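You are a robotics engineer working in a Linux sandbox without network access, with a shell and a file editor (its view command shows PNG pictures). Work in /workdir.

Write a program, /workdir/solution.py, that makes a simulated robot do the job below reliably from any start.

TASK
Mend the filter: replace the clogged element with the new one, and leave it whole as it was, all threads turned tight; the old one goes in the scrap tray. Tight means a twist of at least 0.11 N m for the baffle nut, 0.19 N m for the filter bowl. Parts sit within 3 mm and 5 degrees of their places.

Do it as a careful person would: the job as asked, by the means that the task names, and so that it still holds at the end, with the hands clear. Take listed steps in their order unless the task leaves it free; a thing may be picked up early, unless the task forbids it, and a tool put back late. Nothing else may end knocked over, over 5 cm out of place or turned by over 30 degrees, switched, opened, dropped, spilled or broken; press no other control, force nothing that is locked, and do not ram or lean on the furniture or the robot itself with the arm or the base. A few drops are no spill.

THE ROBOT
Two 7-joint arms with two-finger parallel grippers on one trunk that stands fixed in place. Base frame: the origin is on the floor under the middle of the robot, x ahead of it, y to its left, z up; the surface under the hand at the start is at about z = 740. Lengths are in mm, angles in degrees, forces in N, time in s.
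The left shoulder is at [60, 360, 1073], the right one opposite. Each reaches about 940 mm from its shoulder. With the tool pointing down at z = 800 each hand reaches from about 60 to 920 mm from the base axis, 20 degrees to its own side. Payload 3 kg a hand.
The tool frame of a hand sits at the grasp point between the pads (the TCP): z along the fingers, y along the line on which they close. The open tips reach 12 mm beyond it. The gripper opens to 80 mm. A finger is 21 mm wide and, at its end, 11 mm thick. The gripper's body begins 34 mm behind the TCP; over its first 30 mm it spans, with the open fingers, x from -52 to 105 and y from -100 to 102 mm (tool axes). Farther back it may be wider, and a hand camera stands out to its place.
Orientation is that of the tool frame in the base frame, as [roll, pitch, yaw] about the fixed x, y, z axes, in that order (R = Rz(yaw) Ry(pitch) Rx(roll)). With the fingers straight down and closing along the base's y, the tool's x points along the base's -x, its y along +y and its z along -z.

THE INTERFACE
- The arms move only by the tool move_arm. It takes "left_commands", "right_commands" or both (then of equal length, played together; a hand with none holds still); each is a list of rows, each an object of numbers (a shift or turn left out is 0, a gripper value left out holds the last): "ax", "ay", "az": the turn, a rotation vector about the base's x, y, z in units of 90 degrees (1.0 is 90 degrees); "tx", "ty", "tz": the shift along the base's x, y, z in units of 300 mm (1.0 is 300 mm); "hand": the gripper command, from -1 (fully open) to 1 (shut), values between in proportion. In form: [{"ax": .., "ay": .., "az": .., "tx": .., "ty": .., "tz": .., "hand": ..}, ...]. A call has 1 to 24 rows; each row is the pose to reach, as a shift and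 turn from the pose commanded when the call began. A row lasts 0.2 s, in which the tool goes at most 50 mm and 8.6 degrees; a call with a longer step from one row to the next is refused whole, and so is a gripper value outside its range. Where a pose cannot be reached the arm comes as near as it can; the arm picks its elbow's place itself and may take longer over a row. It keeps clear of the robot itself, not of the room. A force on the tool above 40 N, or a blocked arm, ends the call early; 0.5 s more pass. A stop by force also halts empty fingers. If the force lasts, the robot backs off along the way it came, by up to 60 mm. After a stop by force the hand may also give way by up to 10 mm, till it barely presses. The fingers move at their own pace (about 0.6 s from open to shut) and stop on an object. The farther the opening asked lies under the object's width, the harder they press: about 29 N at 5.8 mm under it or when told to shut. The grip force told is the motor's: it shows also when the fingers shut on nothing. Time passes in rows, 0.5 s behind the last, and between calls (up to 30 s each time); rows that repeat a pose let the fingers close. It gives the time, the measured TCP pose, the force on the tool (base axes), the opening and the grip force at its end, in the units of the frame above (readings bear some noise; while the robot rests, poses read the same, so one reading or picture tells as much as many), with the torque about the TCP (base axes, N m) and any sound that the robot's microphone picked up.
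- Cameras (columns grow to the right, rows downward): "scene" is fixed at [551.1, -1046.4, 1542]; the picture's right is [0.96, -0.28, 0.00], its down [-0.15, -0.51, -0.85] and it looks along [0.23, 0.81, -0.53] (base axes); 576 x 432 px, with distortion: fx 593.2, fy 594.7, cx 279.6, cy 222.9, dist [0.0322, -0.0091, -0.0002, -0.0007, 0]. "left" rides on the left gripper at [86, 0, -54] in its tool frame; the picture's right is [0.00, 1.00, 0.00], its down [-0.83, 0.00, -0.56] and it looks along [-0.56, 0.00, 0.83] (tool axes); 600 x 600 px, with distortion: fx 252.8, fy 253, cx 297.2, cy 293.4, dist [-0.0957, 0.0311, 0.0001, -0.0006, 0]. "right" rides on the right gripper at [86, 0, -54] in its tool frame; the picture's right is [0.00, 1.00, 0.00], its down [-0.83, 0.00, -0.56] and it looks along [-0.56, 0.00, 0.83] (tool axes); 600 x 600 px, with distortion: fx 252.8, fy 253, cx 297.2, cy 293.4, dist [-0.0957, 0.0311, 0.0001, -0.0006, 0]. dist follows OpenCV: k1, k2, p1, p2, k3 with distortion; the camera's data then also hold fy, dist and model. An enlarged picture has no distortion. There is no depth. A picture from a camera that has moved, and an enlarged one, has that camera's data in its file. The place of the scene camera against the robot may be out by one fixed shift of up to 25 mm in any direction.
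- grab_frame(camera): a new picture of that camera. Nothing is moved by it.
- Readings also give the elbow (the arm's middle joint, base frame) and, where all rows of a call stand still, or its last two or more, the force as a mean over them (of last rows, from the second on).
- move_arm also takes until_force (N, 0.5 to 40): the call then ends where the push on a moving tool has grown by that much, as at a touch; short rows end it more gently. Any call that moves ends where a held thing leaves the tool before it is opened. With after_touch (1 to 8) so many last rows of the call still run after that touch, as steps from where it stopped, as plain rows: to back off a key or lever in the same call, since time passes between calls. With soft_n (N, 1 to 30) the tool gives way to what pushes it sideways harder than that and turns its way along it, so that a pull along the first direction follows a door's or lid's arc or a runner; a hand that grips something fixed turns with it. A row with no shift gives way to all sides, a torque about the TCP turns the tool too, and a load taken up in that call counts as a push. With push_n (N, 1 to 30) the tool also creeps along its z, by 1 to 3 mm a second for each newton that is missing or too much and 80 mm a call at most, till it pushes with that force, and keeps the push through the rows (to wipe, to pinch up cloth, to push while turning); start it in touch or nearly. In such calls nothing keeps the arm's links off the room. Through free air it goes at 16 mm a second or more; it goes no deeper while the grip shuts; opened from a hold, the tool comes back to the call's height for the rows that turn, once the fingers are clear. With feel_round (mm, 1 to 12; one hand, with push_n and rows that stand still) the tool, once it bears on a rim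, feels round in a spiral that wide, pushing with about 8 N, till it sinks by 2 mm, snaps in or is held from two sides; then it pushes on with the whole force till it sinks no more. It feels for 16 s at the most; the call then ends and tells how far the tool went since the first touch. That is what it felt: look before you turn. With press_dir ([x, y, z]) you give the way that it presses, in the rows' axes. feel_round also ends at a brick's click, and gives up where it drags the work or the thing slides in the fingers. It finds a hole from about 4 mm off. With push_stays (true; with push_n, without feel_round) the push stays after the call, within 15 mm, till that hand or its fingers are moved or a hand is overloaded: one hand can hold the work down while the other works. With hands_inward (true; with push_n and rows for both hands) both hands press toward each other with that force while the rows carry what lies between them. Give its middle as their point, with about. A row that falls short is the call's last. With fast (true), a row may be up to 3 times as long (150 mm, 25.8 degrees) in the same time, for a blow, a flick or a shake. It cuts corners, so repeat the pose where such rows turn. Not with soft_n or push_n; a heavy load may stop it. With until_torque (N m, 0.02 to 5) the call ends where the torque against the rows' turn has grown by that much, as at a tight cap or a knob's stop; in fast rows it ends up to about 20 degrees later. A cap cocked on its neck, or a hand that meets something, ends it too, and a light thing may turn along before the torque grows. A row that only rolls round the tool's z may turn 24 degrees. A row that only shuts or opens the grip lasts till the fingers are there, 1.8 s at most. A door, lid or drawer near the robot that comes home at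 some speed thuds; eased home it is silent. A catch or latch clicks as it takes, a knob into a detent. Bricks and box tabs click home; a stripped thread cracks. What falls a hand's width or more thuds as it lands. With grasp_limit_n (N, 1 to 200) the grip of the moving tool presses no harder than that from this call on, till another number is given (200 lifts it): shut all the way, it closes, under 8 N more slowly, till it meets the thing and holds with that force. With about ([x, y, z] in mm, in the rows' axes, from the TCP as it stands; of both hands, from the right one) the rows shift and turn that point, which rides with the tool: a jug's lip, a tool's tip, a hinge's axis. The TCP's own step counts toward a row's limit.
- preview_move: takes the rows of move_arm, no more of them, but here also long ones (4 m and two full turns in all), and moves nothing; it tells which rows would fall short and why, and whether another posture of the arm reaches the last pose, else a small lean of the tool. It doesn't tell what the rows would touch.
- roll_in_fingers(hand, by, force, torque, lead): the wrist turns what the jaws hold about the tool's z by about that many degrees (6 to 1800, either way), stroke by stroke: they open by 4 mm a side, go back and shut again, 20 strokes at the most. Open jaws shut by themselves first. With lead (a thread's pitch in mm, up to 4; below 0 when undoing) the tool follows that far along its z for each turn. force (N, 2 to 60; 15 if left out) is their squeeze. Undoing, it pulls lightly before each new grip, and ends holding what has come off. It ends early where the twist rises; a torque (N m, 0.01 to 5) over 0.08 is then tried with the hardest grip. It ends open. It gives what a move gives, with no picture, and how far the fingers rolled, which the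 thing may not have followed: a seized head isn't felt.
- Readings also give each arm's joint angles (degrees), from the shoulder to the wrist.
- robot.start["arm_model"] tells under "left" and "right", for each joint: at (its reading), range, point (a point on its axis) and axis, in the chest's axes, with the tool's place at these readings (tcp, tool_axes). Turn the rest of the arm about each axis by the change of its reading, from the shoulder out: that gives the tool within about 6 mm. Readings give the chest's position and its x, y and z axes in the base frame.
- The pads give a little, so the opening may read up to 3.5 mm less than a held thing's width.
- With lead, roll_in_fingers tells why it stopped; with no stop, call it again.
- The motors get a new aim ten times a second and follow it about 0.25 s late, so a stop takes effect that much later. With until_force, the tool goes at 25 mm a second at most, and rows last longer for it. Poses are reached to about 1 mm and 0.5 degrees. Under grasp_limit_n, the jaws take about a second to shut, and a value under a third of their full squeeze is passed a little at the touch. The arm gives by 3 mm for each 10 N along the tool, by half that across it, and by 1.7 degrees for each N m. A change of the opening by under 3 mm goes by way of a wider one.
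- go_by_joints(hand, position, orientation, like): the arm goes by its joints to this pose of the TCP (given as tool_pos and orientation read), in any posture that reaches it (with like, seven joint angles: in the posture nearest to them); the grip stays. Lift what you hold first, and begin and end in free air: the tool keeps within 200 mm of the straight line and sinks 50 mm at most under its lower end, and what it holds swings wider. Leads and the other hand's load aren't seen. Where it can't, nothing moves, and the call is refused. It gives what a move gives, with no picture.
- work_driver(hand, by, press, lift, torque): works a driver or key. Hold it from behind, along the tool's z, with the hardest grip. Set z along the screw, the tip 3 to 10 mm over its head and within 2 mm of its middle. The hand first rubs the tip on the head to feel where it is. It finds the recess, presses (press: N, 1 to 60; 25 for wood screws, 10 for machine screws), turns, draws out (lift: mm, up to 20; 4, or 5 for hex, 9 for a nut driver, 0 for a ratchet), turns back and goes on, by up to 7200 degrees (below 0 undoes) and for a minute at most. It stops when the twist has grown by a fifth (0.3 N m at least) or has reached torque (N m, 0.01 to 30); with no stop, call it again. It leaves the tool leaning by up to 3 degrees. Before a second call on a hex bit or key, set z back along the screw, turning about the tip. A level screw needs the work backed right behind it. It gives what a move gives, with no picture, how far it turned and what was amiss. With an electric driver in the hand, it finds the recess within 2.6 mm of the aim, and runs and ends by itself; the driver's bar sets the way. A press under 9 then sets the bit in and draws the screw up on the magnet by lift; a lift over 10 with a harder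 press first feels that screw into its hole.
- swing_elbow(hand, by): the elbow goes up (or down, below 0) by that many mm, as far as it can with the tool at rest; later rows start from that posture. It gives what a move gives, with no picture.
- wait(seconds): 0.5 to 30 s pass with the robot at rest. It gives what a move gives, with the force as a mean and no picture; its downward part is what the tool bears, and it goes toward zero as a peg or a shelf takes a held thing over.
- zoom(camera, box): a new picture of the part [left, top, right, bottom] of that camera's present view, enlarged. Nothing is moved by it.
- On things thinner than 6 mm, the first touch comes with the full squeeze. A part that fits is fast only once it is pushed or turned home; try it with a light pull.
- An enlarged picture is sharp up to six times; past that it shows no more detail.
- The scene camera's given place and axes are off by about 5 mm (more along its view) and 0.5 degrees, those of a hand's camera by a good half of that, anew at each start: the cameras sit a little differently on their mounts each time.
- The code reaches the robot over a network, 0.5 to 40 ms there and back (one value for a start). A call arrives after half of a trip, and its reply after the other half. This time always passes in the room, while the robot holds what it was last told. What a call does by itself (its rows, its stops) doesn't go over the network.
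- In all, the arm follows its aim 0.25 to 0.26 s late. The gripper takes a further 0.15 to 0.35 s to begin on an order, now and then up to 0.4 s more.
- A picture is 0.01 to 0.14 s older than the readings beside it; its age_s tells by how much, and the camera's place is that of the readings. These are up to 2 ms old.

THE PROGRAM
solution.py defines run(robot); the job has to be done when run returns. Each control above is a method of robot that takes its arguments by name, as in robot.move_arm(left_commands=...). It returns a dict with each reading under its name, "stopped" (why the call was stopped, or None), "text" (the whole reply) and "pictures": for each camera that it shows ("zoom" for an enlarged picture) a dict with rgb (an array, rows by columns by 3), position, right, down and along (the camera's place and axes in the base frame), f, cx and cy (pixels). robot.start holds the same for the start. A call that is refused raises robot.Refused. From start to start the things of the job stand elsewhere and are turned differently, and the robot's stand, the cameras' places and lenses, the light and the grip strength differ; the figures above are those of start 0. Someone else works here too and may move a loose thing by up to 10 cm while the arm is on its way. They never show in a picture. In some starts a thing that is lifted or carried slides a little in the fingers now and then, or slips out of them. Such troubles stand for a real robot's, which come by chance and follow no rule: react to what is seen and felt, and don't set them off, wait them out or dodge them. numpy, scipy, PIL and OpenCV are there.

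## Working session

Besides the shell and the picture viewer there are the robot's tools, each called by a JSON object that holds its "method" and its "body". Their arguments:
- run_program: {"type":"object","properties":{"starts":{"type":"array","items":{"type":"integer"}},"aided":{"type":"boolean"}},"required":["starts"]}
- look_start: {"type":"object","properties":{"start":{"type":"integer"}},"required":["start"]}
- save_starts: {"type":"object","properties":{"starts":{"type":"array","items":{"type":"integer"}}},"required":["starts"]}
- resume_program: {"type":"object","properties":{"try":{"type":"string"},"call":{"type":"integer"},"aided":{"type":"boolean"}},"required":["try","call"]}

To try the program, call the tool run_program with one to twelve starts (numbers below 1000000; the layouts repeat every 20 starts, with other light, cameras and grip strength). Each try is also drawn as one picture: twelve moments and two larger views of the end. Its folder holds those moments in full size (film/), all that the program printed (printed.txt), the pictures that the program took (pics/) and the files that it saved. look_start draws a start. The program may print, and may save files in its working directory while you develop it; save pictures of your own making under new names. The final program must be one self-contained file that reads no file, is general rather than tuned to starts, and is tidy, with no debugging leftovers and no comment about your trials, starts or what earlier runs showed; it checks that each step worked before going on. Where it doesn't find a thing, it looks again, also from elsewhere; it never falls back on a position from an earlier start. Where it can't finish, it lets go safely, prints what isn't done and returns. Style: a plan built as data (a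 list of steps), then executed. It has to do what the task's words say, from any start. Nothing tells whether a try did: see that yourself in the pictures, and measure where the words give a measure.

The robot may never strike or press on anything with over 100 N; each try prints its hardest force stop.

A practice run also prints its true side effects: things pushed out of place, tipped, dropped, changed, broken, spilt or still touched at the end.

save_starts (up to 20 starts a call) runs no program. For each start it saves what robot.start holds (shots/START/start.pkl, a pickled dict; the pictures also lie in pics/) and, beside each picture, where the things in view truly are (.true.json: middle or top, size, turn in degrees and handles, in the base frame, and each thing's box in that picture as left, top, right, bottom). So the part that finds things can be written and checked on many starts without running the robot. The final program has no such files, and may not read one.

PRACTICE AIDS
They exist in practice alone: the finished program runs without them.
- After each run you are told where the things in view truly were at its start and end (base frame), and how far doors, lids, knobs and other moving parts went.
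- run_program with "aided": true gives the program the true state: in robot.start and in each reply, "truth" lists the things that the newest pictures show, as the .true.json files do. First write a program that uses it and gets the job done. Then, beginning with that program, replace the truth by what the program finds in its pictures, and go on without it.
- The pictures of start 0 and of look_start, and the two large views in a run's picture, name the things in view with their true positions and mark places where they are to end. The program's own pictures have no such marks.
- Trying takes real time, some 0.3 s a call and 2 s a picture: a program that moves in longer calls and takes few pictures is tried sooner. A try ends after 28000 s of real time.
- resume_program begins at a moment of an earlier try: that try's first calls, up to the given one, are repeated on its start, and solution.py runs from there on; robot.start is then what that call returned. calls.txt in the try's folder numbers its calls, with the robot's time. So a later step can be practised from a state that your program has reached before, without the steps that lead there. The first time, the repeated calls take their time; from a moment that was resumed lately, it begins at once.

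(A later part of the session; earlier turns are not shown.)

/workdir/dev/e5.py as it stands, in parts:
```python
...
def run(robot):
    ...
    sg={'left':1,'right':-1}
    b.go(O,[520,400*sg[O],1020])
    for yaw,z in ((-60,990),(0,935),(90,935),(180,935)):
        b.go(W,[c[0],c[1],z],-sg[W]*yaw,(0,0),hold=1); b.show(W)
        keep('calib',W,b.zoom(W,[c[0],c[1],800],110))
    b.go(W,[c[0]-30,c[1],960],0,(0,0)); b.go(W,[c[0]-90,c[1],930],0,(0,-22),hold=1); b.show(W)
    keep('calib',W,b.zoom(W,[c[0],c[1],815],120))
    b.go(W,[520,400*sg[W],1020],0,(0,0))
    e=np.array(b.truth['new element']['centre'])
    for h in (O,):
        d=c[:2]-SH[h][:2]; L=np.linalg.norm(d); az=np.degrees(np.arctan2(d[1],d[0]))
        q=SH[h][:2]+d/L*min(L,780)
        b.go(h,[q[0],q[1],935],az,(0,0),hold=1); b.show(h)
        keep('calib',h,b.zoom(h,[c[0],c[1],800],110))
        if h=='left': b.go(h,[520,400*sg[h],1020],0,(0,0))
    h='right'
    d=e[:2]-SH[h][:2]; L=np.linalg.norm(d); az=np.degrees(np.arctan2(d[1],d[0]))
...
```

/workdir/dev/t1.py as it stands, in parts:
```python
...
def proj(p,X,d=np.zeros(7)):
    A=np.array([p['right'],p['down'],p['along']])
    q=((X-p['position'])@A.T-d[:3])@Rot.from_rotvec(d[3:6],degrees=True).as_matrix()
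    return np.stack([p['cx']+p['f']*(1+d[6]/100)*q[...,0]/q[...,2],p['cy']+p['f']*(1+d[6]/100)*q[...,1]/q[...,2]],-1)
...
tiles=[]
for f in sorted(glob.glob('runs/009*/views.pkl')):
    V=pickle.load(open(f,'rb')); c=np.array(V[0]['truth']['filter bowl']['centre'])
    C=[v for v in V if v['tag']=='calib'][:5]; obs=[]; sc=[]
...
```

```bash
cd /workdir
cat > dev/p1.py <<'EOF'
"""Change the element of an air filter that is bolted, bowl up, to a service stand.

Lengths are in mm, angles in degrees, forces in N and twists in N m. A round part's pose is the
middle of its foot and the unit vector of its axis. PLAN, at the end, lists the steps of the job.
"""
from collections import namedtuple
from dataclasses import dataclass
from itertools import product

import cv2
import numpy as np
from scipy.optimize import least_squares
from scipy.spatial.transform import Rotation

# ----------------------------------------------------------------------------- the things

BENCH = 740.0
UP = np.array([0.0, 0.0, 1.0])

Pose = namedtuple("Pose", "foot axis")
Thread = namedtuple("Thread", "pitch length least aim")


@dataclass(frozen=True)
class Part:
    name: str
    colour: str
    drums: tuple  # (radius, from, to) along the axis, from the foot
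    bore: float  # radius of the hole that shows in the end faces
    width: float  # where the pads take it
    grip: float  # height of the pads' middle over the foot
    seat: float  # height of the foot over the bench when fitted
    mouth: float  # height over the bench that the foot must clear to come off
    rests: tuple  # (angle of the axis from upright, height of the foot) when left on a flat
    thread: Thread = None

    @property
    def height(self):
        return self.drums[-1][2]

    @property
    def radius(self):
        return self.drums[0][0]


TUBE = dict(drums=((11.4, 0, 32),), bore=6.6, width=23, grip=20.5, seat=76, mouth=118,
            rests=((0, 0), (90, 11.5)))
OLD = Part("clogged element", "brown", **TUBE)
NEW = Part("new element", "white", **TUBE)
NUT = Part("baffle nut", "black", ((16, 0, 2.5), (12.8, 2.5, 16)), bore=3.5, width=26, grip=13,
           seat=108, mouth=118, rests=((0, 0), (102.5, 16.1), (180, 16)),
           thread=Thread(pitch=1.0, length=6.0, least=0.11, aim=0.22))
BOWL = Part("filter bowl", "black", ((23.2, 0, 20), (21, 20, 71), (6, 86, 92), (3.6, 92, 100)),
            bore=0, width=42, grip=65.5, seat=62, mouth=124, rests=((0, 0), (92.5, 24.2)),
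            thread=Thread(pitch=1.5, length=4.5, least=0.19, aim=0.36))
PARTS = (BOWL, NUT, OLD, NEW)

SCREWS = np.array([[-35, -50, 0], [-35, 50, 0], [35, 50, 0], [35, -50, 0]], float)
SCREW_TOP = 11.4
PLATE, HEAD, PORTS = (45, 60, 8), (33, 26, 62), (11, 52, 54)  # half length, half width, height
TRAY, TRAY_FLOOR = (45, 60, 35), 4.0
BOARD_WIDTH, BOARD_FACE, BOARD_LEAN = 420, 297, 27


class Trouble(Exception):
    """A step did not work."""


# ----------------------------------------------------------------------------- geometry

def unit(v):
    return v / (np.linalg.norm(v, axis=-1, keepdims=True) + 1e-12)


def turn(axis, degrees):
    return Rotation.from_rotvec(np.multiply.outer(degrees, axis), degrees=True)


def angle_between(a, b):
    return np.degrees(np.arccos(np.clip(np.dot(unit(a), unit(b)), -1, 1)))


def direction(tip, heading):
    """The unit vector that leans from upright by tip, toward heading."""
    tip, heading = np.broadcast_arrays(np.radians(tip), np.radians(heading))
    return np.stack([np.sin(tip) * np.cos(heading), np.sin(tip) * np.sin(heading), np.cos(tip)], -1)


class Box:
    def __init__(self, centre, half, rotation=Rotation.identity()):
        self.centre, self.half = np.array(centre, float), np.array(half, float)
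        self.axes = rotation.as_matrix()

    @classmethod
    def standing(cls, xy, size, yaw):
        return cls([*xy[:2], BENCH + size[2] / 2], [size[0], size[1], size[2] / 2], turn(UP, yaw))

    @classmethod
    def between(cls, low, high):
        return cls(np.add(low, high) / 2, np.abs(np.subtract(high, low)) / 2)

    def distance(self, points):
        out = np.abs((points - self.centre) @ self.axes) - self.half
        return np.linalg.norm(np.maximum(out, 0), axis=-1) + np.minimum(out.max(-1), 0)

    def skin(self, spacing=1e9):
        """Points on the surface; by default just the corners."""
        ticks = [np.linspace(-1, 1, int(np.ceil(2 * h / spacing)) + 1) for h in self.half]
        grid = np.array(list(product(*ticks)))
        return self.centre + (grid[np.abs(grid).max(1) == 1] * self.half) @ self.axes.T


class Drum:
    def __init__(self, pose, radius, low, high):
        self.centre = pose.foot + pose.axis * (low + high) / 2
        self.axis, self.radius, self.half = pose.axis, radius, (high - low) / 2

    def distance(self, points):
        rel = points - self.centre
        along = rel @ self.axis
        across = np.linalg.norm(rel - along[..., None] * self.axis, axis=-1) - self.radius
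        along = np.abs(along) - self.half
        outside = np.hypot(np.maximum(along, 0), np.maximum(across, 0))
        return outside + np.minimum(np.maximum(along, across), 0)

    def skin(self, spacing=1e9):
        side = unit(np.cross(self.axis, [0.3, 0.9, 0.1]))
        ring = turn(self.axis, np.arange(0, 360, 30)).apply(side) * self.radius
        levels = np.linspace(-self.half, self.half, int(np.ceil(2 * self.half / spacing)) + 1)
        return np.concatenate([self.centre + ring + self.axis * h for h in levels])


def solids(part, pose):
    return [Drum(pose, *drum) for drum in part.drums]


def stand_solids(xy, yaw):
    foot = Pose(np.array([*xy, BENCH]), UP)
    return ([Box.standing(xy, size, yaw) for size in (PLATE, HEAD, PORTS)]
            + [Drum(foot, 20, 62, 76), Drum(foot, 5.5, 76, 118)])

EOF
cat > dev/p2.py <<'EOF'

# ----------------------------------------------------------------------------- seeing

class View:
    """An enlarged (so undistorted) picture. mount corrects the camera's given place and axes."""

    def __init__(self, picture, mount=np.zeros(6)):
        given = np.array([picture[name] for name in ("right", "down", "along")])
        self.picture = picture
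        self.eye = picture["position"] + mount[:3] @ given
        self.axes = Rotation.from_rotvec(mount[3:], degrees=True).as_matrix().T @ given
        self.f, self.centre = picture["f"], np.array([picture["cx"], picture["cy"]])
        self.blurs = {}

    def project(self, points):
        local = (points - self.eye) @ self.axes.T
        return self.centre + self.f * local[..., :2] / np.maximum(local[..., 2:], 1.0)

    def tones(self, sigma):
        """The log of the colours, blurred, so that differences are contrasts."""
        if sigma not in self.blurs:
            logs = np.log(self.picture["rgb"].astype(np.float32) + 12)
            self.blurs[sigma] = cv2.GaussianBlur(logs, (0, 0), sigma)
        return self.blurs[sigma]

    def cover(self, bodies, margin=3):
        """1 where the picture is free of these bodies, else 0."""
        free = np.ones(self.picture["rgb"].shape[:2], np.uint8)
        for body in bodies:
            corners = np.clip(self.project(body.skin()), -1e4, 1e4).astype(np.int32)
            cv2.fillConvexPoly(free, cv2.convexHull(corners), 0)
        return cv2.erode(free, np.ones((2 * margin + 1,) * 2, np.uint8)).astype(np.float32)


def sample(image, pixels):
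    pixels = pixels.astype(np.float32)
    return cv2.remap(image, pixels[..., 0], pixels[..., 1], cv2.INTER_LINEAR)


class Chart:
    """A level grid of points; a view drawn on it shows that plane as seen from straight above."""

    def __init__(self, centre, half, step, z):
        self.step = step
        ticks = [c + step * np.arange(-round(h / step), round(h / step) + 1)
                 for c, h in zip(centre, half)]
        self.points = np.stack(np.broadcast_arrays(ticks[0][:, None], ticks[1][None], z), -1)

    def draw(self, view, hidden=(), sigma=0.6):
        """The view's tones on the grid, and where they are in sight."""
        pixels = view.project(self.points)
        return sample(view.tones(sigma), pixels), sample(view.cover(hidden), pixels) > 0.99

    def blur(self, image, mm, weight):
        weight = weight.astype(np.float32)
        smooth = [cv2.GaussianBlur(x, (0, 0), mm / self.step) for x in (image * weight, weight)]
        return smooth[0] / (smooth[1] + 1e-3)

    def patches(self, mask, least):
        """The connected patches of at least that area, each as points, the largest first."""
        count, labels, stats, _ = cv2.connectedComponentsWithStats(mask.astype(np.uint8))
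        order = sorted(range(1, count), key=lambda i: -stats[i, cv2.CC_STAT_AREA])
        return [self.points[labels == i][:, :2] for i in order
                if stats[i, cv2.CC_STAT_AREA] * self.step ** 2 >= least]


def bench_chart(step=2.0, z=BENCH):
    return Chart((820, 0), (320, 720), step, z)


def balance(tones, seen):
    """Tones as contrasts to the bench, which fills most of a wide view."""
    return tones - np.median(tones[seen], axis=0)


def hue(tones, colour):
    r, g, b = np.moveaxis(tones, -1, 0)
    if colour == "blue":
        return b - r > 0.6
    if colour == "green":
        return g - np.maximum(r, b) > 0.25
    if colour == "red":
        return (r - g > 0.8) & (g - b < 0.3 * (r - g))
    if colour == "brown":
        return (r - g > 0.3) & (g - b > 0.35 * (r - g)) & (g - b < 1.3 * (r - g))
    return np.ptp(tones, axis=-1) < 0.3


def rectangle(points):
    """Middle, half sizes (short side first) and yaw of the least rectangle round the points."""
    centre, (a, b), yaw = cv2.minAreaRect(points.astype(np.float32))
    if a > b:
        a, b, yaw = b, a, yaw + 90
    return np.array(centre), np.array([a, b]) / 2, (yaw + 90) % 180 - 90


def find_board(chart, drawings, beyond):
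    """The leaning instruction board, by the dark-to-bright step along its foot."""
    steps = []
    for tones, seen in drawings:
        grey = tones.mean(-1)
        step = np.minimum(np.roll(grey, -3, 0), np.roll(grey, -6, 0)) - np.roll(grey, 2, 0)
        valid = np.roll(seen, -6, 0) & np.roll(seen, 2, 0) & (chart.points[..., 0] > beyond)
        valid &= np.roll(grey, -3, 0) > 0
        steps.append(np.clip(step / 0.3, 0, 1) * valid)
    steps = np.max(steps, axis=0).astype(np.float32)
    steps[-8:] = 0
    reach = int(BOARD_WIDTH / 2 / chart.step)
    best = (0, None, None)
    for yaw in np.arange(-40, 41, 1.0):
        line = np.zeros((2 * reach + 1,) * 2, np.float32)
        along = np.arange(-reach, reach + 1)
        line[np.rint(reach - along * np.sin(np.radians(yaw))).astype(int),
             np.rint(reach + along * np.cos(np.radians(yaw))).astype(int)] += 1 / len(along)
        score = cv2.filter2D(steps, -1, line, borderType=cv2.BORDER_CONSTANT)
        if score.max() > best[0]:
            best = (score.max(), chart.points.reshape(-1, 3)[score.argmax()], yaw)
    score, foot, yaw = best
    if score < 0.35:
        return None
    rotation = turn(UP, yaw) * turn([0, 1, 0], BOARD_LEAN)
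    return Box(foot + rotation.apply([30, 0, BOARD_FACE / 2]),
               [30, BOARD_WIDTH / 2 + 15, BOARD_FACE / 2], rotation)


def find_tray(view, hidden):
    """The tray's middle and yaw, from the outline that its red rim and foot make together."""
    chart = bench_chart(1.5, BENCH + TRAY[2])
    tones, seen = chart.draw(view, hidden)
    patches = chart.patches(hue(balance(tones, seen), "red") & seen, 6000)
    if not patches:
        return None
    hull = cv2.convexHull(patches[0].astype(np.float32))[:, 0]
    ways = direction(90, np.arange(0, 360, 10))[:, :2]
    extent = (hull @ ways.T).max(0)

    def misfit(guess):
        corners = Box.standing(guess[:2], np.subtract(TRAY, (2, 2, 0)), guess[2]).skin()
        stretch = (BENCH + TRAY[2] - view.eye[2]) / (corners[:, 2:] - view.eye[2])
        return ((view.eye + (corners - view.eye) * stretch)[:, :2] @ ways.T).max(0) - extent

    centre, _, yaw = rectangle(hull)
    fit = min((least_squares(misfit, [*centre, yaw + d]) for d in (0, 90)), key=lambda f: f.cost)
    return (fit.x[:2], fit.x[2]) if np.abs(fit.fun).max() < 6 else None


def screw_match(view, chart):
    """How like a screw head (a bright ring round a dark socket) each place of the chart looks."""
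    red = np.exp(chart.draw(view)[0][..., 0])
    reach = round(6 / chart.step)
    radius = np.hypot(*np.mgrid[-reach:reach + 1, -reach:reach + 1]) * chart.step
    ring = cv2.GaussianBlur(((radius > 2.5) & (radius < 5)).astype(np.float32), (0, 0), 0.3 / chart.step)
    return np.pad(cv2.matchTemplate(red, ring, cv2.TM_CCOEFF_NORMED), reach), red


def find_screw_pattern(view, xy):
    """The stand's middle and yaw near xy, by at least three of its four screws."""
    chart = Chart(xy, (110, 110), 0.5, BENCH + SCREW_TOP)
    match = cv2.dilate(screw_match(view, chart)[0], np.ones((7, 7), np.uint8))
    best = (0, None, None)
    for yaw in np.arange(-90, 90, 1.5):
        shifts = np.rint(turn(UP, yaw).apply(SCREWS)[:, :2] / chart.step).astype(int)
        layers = np.array([np.roll(match, -shift, (0, 1)) for shift in shifts])
        score = (layers.sum(0) - 0.8 * layers.min(0)) / 3.2
        if score.max() > best[0]:
            best = (score.max(), chart.points.reshape(-1, 3)[score.argmax(), :2], yaw)
    return best[1:] if best[0] > 0.6 else None


def find_screws(view, xy, yaw):
    """(screw, pixel) for each screw of the stand that shows clearly."""
    found = []
    for screw in SCREWS:
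        chart = Chart(xy + turn(UP, yaw).apply(screw)[:2], (15, 15), 0.2, BENCH + SCREW_TOP)
        match, red = screw_match(view, chart)
        if match.max() < 0.75:
            continue
        spot = chart.points.reshape(-1, 3)[match.argmax()]
        for _ in range(3):
            radius = np.linalg.norm(chart.points - spot, axis=-1)
            bright, dark = np.median(red[(radius > 3.2) & (radius < 4)]), np.median(red[radius < 1.5])
            socket = np.clip(2 * (bright - red) / max(bright - dark, 1) - 0.5, 0, 1) * (radius < 3.5)
            spot = np.average(chart.points.reshape(-1, 3), axis=0, weights=socket.ravel() + 1e-9)
        found.append((screw, view.project(spot)))
    return found


def solve_mount(sightings, xy, yaw):
    """Camera mount and stand together, from (picture, screw, pixel) seen from several sides."""
    def misfit(guess):
        place, spin = np.array([*guess[6:8], BENCH + SCREW_TOP + guess[8]]), turn(UP, guess[9])
        errors = [View(picture, guess[:6]).project(place + spin.apply(screw)) - pixel
                  for picture, screw, pixel in sightings]
        return np.r_[np.concatenate(errors) / 0.5, guess[:3] / 2.5, guess[3:6] / 0.25, guess[8] / 0.5]

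    fit = least_squares(misfit, np.r_[np.zeros(6), xy, 0, yaw], loss="soft_l1")
    return fit.x[:6], fit.x[6:8], fit.x[9], 0.5 * np.median(np.abs(fit.fun[:2 * len(sightings)]))


def outline(part, pose, eye):
    """Points on the part's edges for many poses at once, their tangents, and which are in sight."""
    foot, axis = pose.foot[:, None], pose.axis[:, None]
    level = ((eye - foot) * axis).sum(-1)
    toward = eye - foot - level[..., None] * axis
    away, toward = np.linalg.norm(toward, axis=-1), unit(toward)
    aside = np.cross(axis, toward)
    rows = []

    def add(radius, angle, height, round_edge, shows=True):
        rows.append(np.broadcast_arrays(radius, angle + 0 * level, height, round_edge, shows))

    for radius, low, high in part.drums:
        graze = np.arccos(np.minimum(radius / away, 1))
        arc = np.linspace(-1, 1, int(np.clip(2 * radius, 10, 28)))[None] * 0.97
        add(radius, arc * np.where(level > high, np.pi, graze), high, 1)
        add(radius, arc * np.where(level < low, np.pi, graze), low, 1)
        heights = np.linspace(low, high, int(np.clip((high - low) / 3, 1, 10)) + 2)[None, 1:-1]
        for side in (-1, 1):
            add(radius, side * graze, heights, 0, away > radius)
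    if part.bore:
        add(part.bore, np.linspace(-3, 3, 16)[None], np.where(level > 0, part.height, 0), 1,
            (level > part.height) | (level < 0))
    radius, angle, height, round_edge, shows = (np.concatenate(c, 1) for c in zip(*rows))
    x, y = radius * np.cos(angle), radius * np.sin(angle)
    for size, low, high in part.drums[:2] if part is NUT else part.drums[:1]:
        rise = np.where(np.abs(level - height) < 1e-6, 1e-6, level - height)
        enter, leave = np.sort(np.clip([(low - height) / rise, (high - height) / rise], 0, 1), 0)
        nearest = np.clip((x * (x - away) + y * y) / ((away - x) ** 2 + y * y), enter, leave)
        inside = np.hypot(x + (away - x) * nearest, y * (1 - nearest)) < size - 0.3
        shows = shows & ~(inside & (leave - enter > 1e-3))
    points = foot + x[..., None] * toward + y[..., None] * aside + height[..., None] * axis
    around = unit(x[..., None] * aside - y[..., None] * toward)
    return points, np.where(round_edge[..., None] > 0, around, axis), shows


def edge_score(view, part, pose, sigma):
    """For many poses: the share (0 to 1) of the part's edges along which the picture has one."""
    points, tangents, shows = outline(part, pose, view.eye)
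    pixels = view.project(points)
    normals = unit(view.project(points + tangents) - pixels)[..., ::-1] * [sigma, -sigma]
    tones = view.tones(sigma)
    step = np.linalg.norm(sample(tones, pixels + normals) - sample(tones, pixels - normals), axis=-1)
    framed = ((pixels > 2 * sigma) & (pixels < np.array(tones.shape[1::-1]) - 2 * sigma - 1)).all(-1)
    return (step / (step + 0.1) * (shows & framed)).sum(1) / np.maximum(shows.sum(1), 1)


def fit_pose(view, part, make_pose, guess, spread, crowd=300):
    """Search round the guess, from blurred to sharp, for the pose that fits the picture's edges."""
    rng = np.random.default_rng(0)
    mean, cov = np.array(guess, float), np.diag(np.square(spread, dtype=float))
    per_mm = view.f / np.linalg.norm(make_pose(mean[None]).foot - view.eye)
    for mm in (1.6, 1.1, 0.8, 0.8, 0.5, 0.5, 0.3, 0.3, 0.2, 0.2, 0.2):
        sigma = max(0.8, round(mm * per_mm * 2) / 2)
        tries = np.vstack([mean, rng.multivariate_normal(mean, cov, crowd)])
        scores = edge_score(view, part, make_pose(tries), sigma)
        elite = tries[np.argsort(-scores)[:crowd // 12]]
        mean, cov = elite[:crowd // 40].mean(0), 1.5 * np.cov(elite.T) + 0.05 * cov
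    pose = make_pose(mean[None])
    return float(edge_score(view, part, pose, sigma)[0]), Pose(pose.foot[0], pose.axis[0])


def fit_resting(view, part, xy, floor, spread, rests=None):
    """(score, pose) of the part left on a flat, its thick end's middle within spread of xy."""
    middle = part.drums[0][2] / 2 if part is BOWL else part.height / 2
    results = []
    for tip, height in rests or part.rests:
        def make_pose(p):
            axis = direction(tip, p[:, 2])
            return Pose(np.c_[p[:, :2] - middle * axis[:, :2], np.full(len(p), floor + height)], axis)

        lying = 0 < tip < 180
        ticks = np.linspace(-spread, spread, 9)
        headings = np.arange(0, 180 if tip == 90 else 360, 15) if lying else [0]
        grid = np.array(list(product(xy[0] + ticks, xy[1] + ticks, headings)))
        sigma = max(0.8, round(0.25 * spread * view.f / np.linalg.norm([*xy, floor] - view.eye)))
        scores = edge_score(view, part, make_pose(grid), sigma)
        for _ in range(3 if lying else 1):
            guess = grid[scores.argmax()]
            results.append(fit_pose(view, part, make_pose, guess, (spread / 4, spread / 4, 8), 120))
            scores[np.abs((grid[:, 2] - guess[2] + 180) % 360 - 180) < 40] = 0
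    return max(results, key=lambda result: result[0])


def likely_spots(view, colour, hidden, most=3):
    """Where a small thing of that colour may lie on the bench, the likeliest first."""
    chart = bench_chart(2.0, BENCH + (22 if colour == "white" else 12))
    tones, seen = chart.draw(view, hidden)
    if seen.sum() < 500:
        return []
    tones = balance(tones, seen)
    grey, plain = tones.mean(-1), hue(tones, "plain")
    if colour == "brown":
        strength, least = chart.blur(hue(tones, "brown"), 7, seen), 0.3
    elif colour == "black":
        dark = plain & (grey - chart.blur(grey, 40, seen & (grey > -0.5)) < -0.55)
        strength, least = chart.blur(dark, 9, seen) - chart.blur(dark, 30, seen), 0.2
    else:
        grey = np.where(plain, np.maximum(grey, -0.4), -0.2)
        bright = np.maximum(grey - chart.blur(grey, 18, seen), 0)
        strength, least = chart.blur(bright, 6, seen) - chart.blur(bright, 18, seen), 0.025
    strength = np.where(seen, strength, 0).astype(np.float32)
    peaks = (strength > least) & (strength == cv2.dilate(strength, np.ones((17, 17), np.uint8)))
    return list(chart.points[peaks][np.argsort(-strength[peaks])[:most], :2])

EOF
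cat > dev/tv.py <<'EOF'
import pickle,glob,time,sys,json
exec(open('dev/p1.py').read()+open('dev/p2.py').read())
from PIL import Image
np.set_printoptions(suppress=True,precision=2)
def undist(p):
    if 'dist' not in p: return p
    K=np.array([[p['f'],0,p['cx']],[0,p['fy'],p['cy']],[0,0,1]]); K2=K.copy(); K2[1,1]=p['f']
    q=dict(p); q['rgb']=cv2.undistort(p['rgb'],K,np.array(p['dist']),None,K2); q.pop('dist'); return q
def load(f):
    p={k:(np.array(v) if isinstance(v,list) else v) for k,v in json.load(open(f[:-4]+'.json')).items()}
    p['rgb']=np.array(Image.open(f).convert('RGB')); return undist(p)
class Moved:
    def __init__(s,b,p,R): s.b,s.p,s.R=b,p,R
    def skin(s): return s.p+s.R.apply(s.b.skin())
def handcover(pos,ori,gap):
    R=Rotation.from_euler('xyz',ori,degrees=True); g=gap/2
    B=[Box.between((-11,s*(g-1),-8),(11,s*(g+17),14)) for s in (-1,1)]+[Box.between((-12,s*(g+8),-36),(12,s*(g+28),-2)) for s in (-1,1)]+[Box.between((-24,-105,-60),(26,105,-32))]
    return [Moved(b,np.array(pos),R) for b in B]
def overlay(view,part,pose,im=None):
    im=view.picture['rgb'].copy() if im is None else im
    P,T,S=outline(part,Pose(pose.foot[None],pose.axis[None]),view.eye)
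    for u in view.project(P[S]): cv2.circle(im,(int(round(u[0])),int(round(u[1]))),1,(0,255,0),-1)
    return im
def tile(ims,cols,size=400):
    ims=[cv2.resize(i,(size,size*i.shape[0]//i.shape[1]),interpolation=cv2.INTER_AREA) for i in ims]
    ims+=[np.zeros_like(ims[0])]*(-len(ims)%cols)
    Image.fromarray(np.vstack([np.hstack(ims[i:i+cols]) for i in range(0,len(ims),cols)])).save('pics/z.png')
EOF
cat > dev/t2.py <<'EOF'
exec(open('dev/tv.py').read())
ims=[]
for f in sorted(glob.glob('runs/009*/views.pkl')):
    V=pickle.load(open(f,'rb')); T=V[-1]['truth']; c=np.array(T['filter bowl']['centre']); t0=time.time()
    S=[(View(undist(v['pic'])),handcover(v['pos'],v['ori'],v['gap'])) for v in V[:2]]
    ch=bench_chart(); D=[]
    for v,h in S:
        t,s=ch.draw(v,h); D.append((balance(t,s),s))
    board=find_board(ch,D,820)
    foot=board.centre-board.axes@[30,0,BOARD_FACE/2]
    print(f[9:16],'board',foot,np.degrees(np.arctan2(board.axes[1,0],board.axes[0,0])).round(1),{k:T['leaflet'][k] for k in ('centre','yaw')} if 'leaflet' in T else '')
    for v,h in S:
        t,s=ch.draw(v,h+[board]); t=balance(t,s)
        P=ch.patches(hue(t,'blue')&s,2500); tr=find_tray(v,h+[board])
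        hid=h+[board]+stand_solids(c[:2],0)[1:]+solids(BOWL,Pose(np.r_[c[:2],802],UP))
        sp=likely_spots(v,'white',hid)
        e=np.array(T['new element']['centre'][:2])
        fits=[fit_resting(v,NEW,q,BENCH,12) for q in sp]
        print('   plate',[rectangle(p)[0]-c[:2] for p in P],'tray',tr and (tr[0]-c[:2]-[40,220],round(tr[1],1)),'new',[(round(s_,2),(p.foot[:2]-e).round(0),int(p.axis[2]>.9)) for s_,p in fits])
        if len(ims)<8: ims.append((np.clip(np.exp(t)*128,0,255)*(.5+.5*s[...,None])).astype('u1'))
    C=[v for v in V if v['tag']=='calib']
    xy,yaw=find_screw_pattern(View(C[0]['pic']),c[:2]+[8,-9])
    for grp in (C[:5],C[1:4],C[5:]):
        sights=[(v['pic'],s,p) for v in grp for s,p in find_screws(View(v['pic']),xy,yaw)]
        m,xy2,yaw2,err=solve_mount(sights,xy,yaw); print('   cal',len(sights),m,xy2-c[:2],round(yaw2,2),round(err,2))
        if grp[0]['hand']=='right' and len(grp)!=3: mr=m
    for v in V:
        if v['tag']=='element':
            s_,p=fit_resting(View(v['pic'],mr),NEW,e+[3,-2],BENCH,8); print('   close',round(s_,2),p.foot[:2]-e,p.axis, round(time.time()-t0,1))
tile(ims,2,720)
EOF
python3 dev/t2.py
```

```text
start1/ board [ 912. -312.  740.] 4.0 {'centre': [1003.0, -302.0, 873.0], 'yaw': -86.0}
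   plate [array([25.35, 25.29]), array([-10.02, 665.89])] tray (array([ 1.4 , -2.71]), np.float64(-0.0)) new [(0.57, array([-293.,  656.]), 0), (0.52, array([-290.,  706.]), 0), (0.54, array([19., -8.]), 0)]
   plate [array([ 3., -2.])] tray None new [(0.56, array([190., 674.]), 0), (0.45, array([-291.,  254.]), 0), (0.43, array([-291.,  187.]), 0)]
   cal 16 [ 0.55  0.37 -1.16  0.05 -0.02  0.28] [0.27 0.31] -0.3 0.17
   cal 11 [ 0.46 -0.03 -1.38 -0.06  0.07  0.05] [0.25 0.29] -0.06 0.15
   cal 3 [ 0.   -0.27  0.4   0.04  0.06  0.04] [-1.45  1.18] 0.38 0.07
   close 0.72 [0.44 0.9 ] [ 0. -0.  1.] 5.5
start13 board [ 888. -232.  740.] -6.0 {'centre': [981.0, -233.0, 873.0], 'yaw': -95.0}
   plate [array([14., -7.]), array([ 20.99, 660.07])] tray (array([ 1.24, -1.15]), np.float64(0.0)) new [(0.63, array([21., 11.]), 1), (0.57, array([-120.,  655.]), 0), (0.53, array([-81., 682.]), 0)]
   plate [array([-1.92, -1.46])] tray None new [(0.83, array([-0., -1.]), 1), (0.57, array([438., 658.]), 0), (0.45, array([-120.,  231.]), 0)]
   cal 14 [ 0.13  0.93 -4.89 -0.13  0.14  0.08] [0.54 0.16] 0.06 0.13
   cal 10 [ 0.07  0.76 -4.71 -0.14  0.16  0.06] [0.52 0.15] 0.11 0.17
   cal 2 [-0.    0.35 -0.52 -0.03  0.01  0.01] [ 0.26 -0.08] 0.12 0.03
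   close 0.74 [0.87 0.49] [0. 0. 1.] 5.4
start15 board [1020.   58.  740.] 12.0 {'centre': [1105.0, 72.0, 873.0], 'yaw': -79.0}
   plate [array([14., -3.]), array([ 88., 661.])] tray (array([2.02, 1.06]), np.float64(-0.0)) new [(0.5, array([-95., 840.]), 0), (0.69, array([ 1., -2.]), 1), (0.45, array([-289.,  702.]), 0)]
   plate [array([16.,  3.])] tray None new [(0.7, array([5., 1.]), 1), (0.8, array([ 107., -455.]), 0), (0.44, array([-287.,  150.]), 0)]
   cal 16 [ 0.04 -2.08 -2.52  0.11 -0.1   0.05] [-0.19  0.02] -0.01 0.17
   cal 11 [-0.04 -1.57 -3.76  0.06 -0.04 -0.1 ] [-0.16 -0.02] 0.16 0.22
   cal 3 [-0.    0.06 -0.09  0.    0.01  0.  ] [2.86 0.71] -0.09 0.02
   close 0.63 [-0.66 -0.28] [0. 0. 1.] 5.7
   close 0.58 [-0.96  0.34] [0. 0. 1.] 6.5
start17 board [986. 118. 740.] -17.0 {'centre': [1061.0, 88.0, 873.0], 'yaw': -106.0}
   plate [array([19., -5.])] tray (array([8.78, 1.45]), np.float64(-0.2)) new [(0.77, array([ 6., -4.]), 1), (0.44, array([-166.,  509.]), 0), (0.43, array([-198.,  348.]), 0)]
   plate [array([13.04,  8.55])] tray None new [(0.76, array([4., 7.]), 1), (0.46, array([ 319., -101.]), 0), (0.65, array([ 300., -664.]), 0)]
   cal 15 [ 0.93 -5.51  1.71 -0.19 -0.1   0.04] [0.73 0.85] -0.19 0.25
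   cal 10 [ 0.43 -4.34  1.99  0.09  0.04 -0.01] [0.78 0.84] -0.04 0.16
   cal 3 [-0.01 -1.99  5.71  0.06 -0.03 -0.02] [-0.32 -1.98] 0.02 0.06
   close 0.67 [-1.12 -0.62] [-0.  0.  1.] 5.7
start18 board [ 966. -172.  740.] 16.0 {'centre': [1049.0, -145.0, 873.0], 'yaw': -75.0}
   plate [array([ 50., 665.]), array([15., -2.])] tray (array([2.48, 2.09]), np.float64(0.0)) new [(0.8, array([1., 2.]), 1), (0.49, array([-19., 549.]), 0), (0.36, array([296.,  31.]), 0)]
   plate [array([14.6 ,  0.77])] tray (array([4.94, 2.94]), np.float64(0.1)) new [(0.76, array([2., 1.]), 1), (0.42, array([-120.,  -73.]), 0), (0.44, array([-151.,  -25.]), 0)]
   cal 16 [ 0.81 -0.71  0.41  0.08 -0.06 -0.21] [ 0.78 -0.24] -0.01 0.15
   cal 11 [ 0.26 -0.67  0.37  0.08  0.01 -0.01] [ 0.77 -0.23] -0.17 0.12
   cal 3 [-0.   -0.25  0.37  0.01  0.    0.  ] [3.64 2.59] -0.14 0.01
   close 0.69 [0.58 0.18] [-0. -0.  1.] 5.9
start2/ board [982. -60. 740.] 20.0 {'centre': [1068.0, -25.0, 873.0], 'yaw': -71.0}
   plate [array([ 6., -2.]), array([143., 657.])] tray (array([-3.05, -1.07]), np.float64(-0.0)) new [(0.68, array([-5.,  1.]), 1), (0.44, array([248., 338.]), 0), (0.52, array([  8., 818.]), 0)]
   plate [array([8., 2.])] tray None new [(0.56, array([ 238., -581.]), 0), (0.75, array([-2., -1.]), 1), (0.7, array([ 142., -488.]), 0)]
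   cal 15 [ 2.23  2.05 -2.72 -0.1  -0.19 -0.15] [-0.33  1.02] -0.12 0.1
   cal 10 [ 1.45  2.15 -2.32 -0.04 -0.04 -0.04] [-0.33  1.01] -0.14 0.1
   cal 3 [ 0.   -0.76  1.18  0.04  0.05  0.03] [-2.37 -2.46] 0.14 0.08
   close 0.71 [-3.4  -1.92] [ 0. -0.  1.] 5.7
   close 0.68 [-3.55 -1.78] [0. 0. 1.] 6.4
start4/ board [1004.  152.  740.] 18.0 {'centre': [1094.0, 174.0, 873.0], 'yaw': -71.0}
   plate [array([9., 4.])] tray (array([-0.53,  5.6 ]), np.float64(-0.0)) new [(0.62, array([-4., 10.]), 1), (0.44, array([-209.,  690.]), 0), (0.43, array([-241.,  573.]), 0)]
   plate [array([10., -1.])] tray None new [(0.7, array([ 230., -434.]), 0), (0.76, array([-3., -1.]), 1), (0.69, array([ 217., -474.]), 0)]
   cal 13 [-2.58  0.19  1.09 -0.23 -0.35 -0.15] [1.18 0.64] -0.08 0.09
   cal 8 [-3.35  0.75  1.12 -0.11 -0.2  -0.07] [1.2  0.65] -0.08 0.07
   cal 3 [-0.01  1.69 -3.61 -0.08 -0.04 -0.03] [ 1.31 -2.13] -0.09 0.08
   close 0.7 [ 0.87 -1.54] [0. 0. 1.] 5.7
   close 0.68 [ 1.04 -2.07] [-0.  0.  1.] 6.5
start8/ board [1026.  110.  740.] 12.0 {'centre': [1113.0, 127.0, 873.0], 'yaw': -79.0}
   plate [array([12., -3.]), array([138., 657.])] tray (array([-0.57,  0.35]), np.float64(0.2)) new [(0.78, array([1., 0.]), 1), (0.44, array([-185.,  255.]), 0), (0.49, array([ 42., 843.]), 0)]
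   plate [array([16.,  3.])] tray None new [(0.69, array([ 293., -546.]), 0), (0.82, array([3., 1.]), 1), (0.46, array([ 171., -539.]), 0)]
   cal 15 [-1.79  0.99 -1.17  0.17  0.06  0.15] [-0.38 -1.05] 0.11 0.16
   cal 10 [-1.36  0.25 -1.03  0.03 -0.01  0.02] [-0.41 -1.09] 0.21 0.07
   cal 3 [ 0.   -0.02  0.02  0.02  0.02  0.02] [2.48 1.5 ] -0.12 0.05
   close 0.72 [2.09 1.95] [ 0. -0.  1.] 7.7
   close 0.65 [1.88 1.49] [ 0. -0.  1.] 8.9
```

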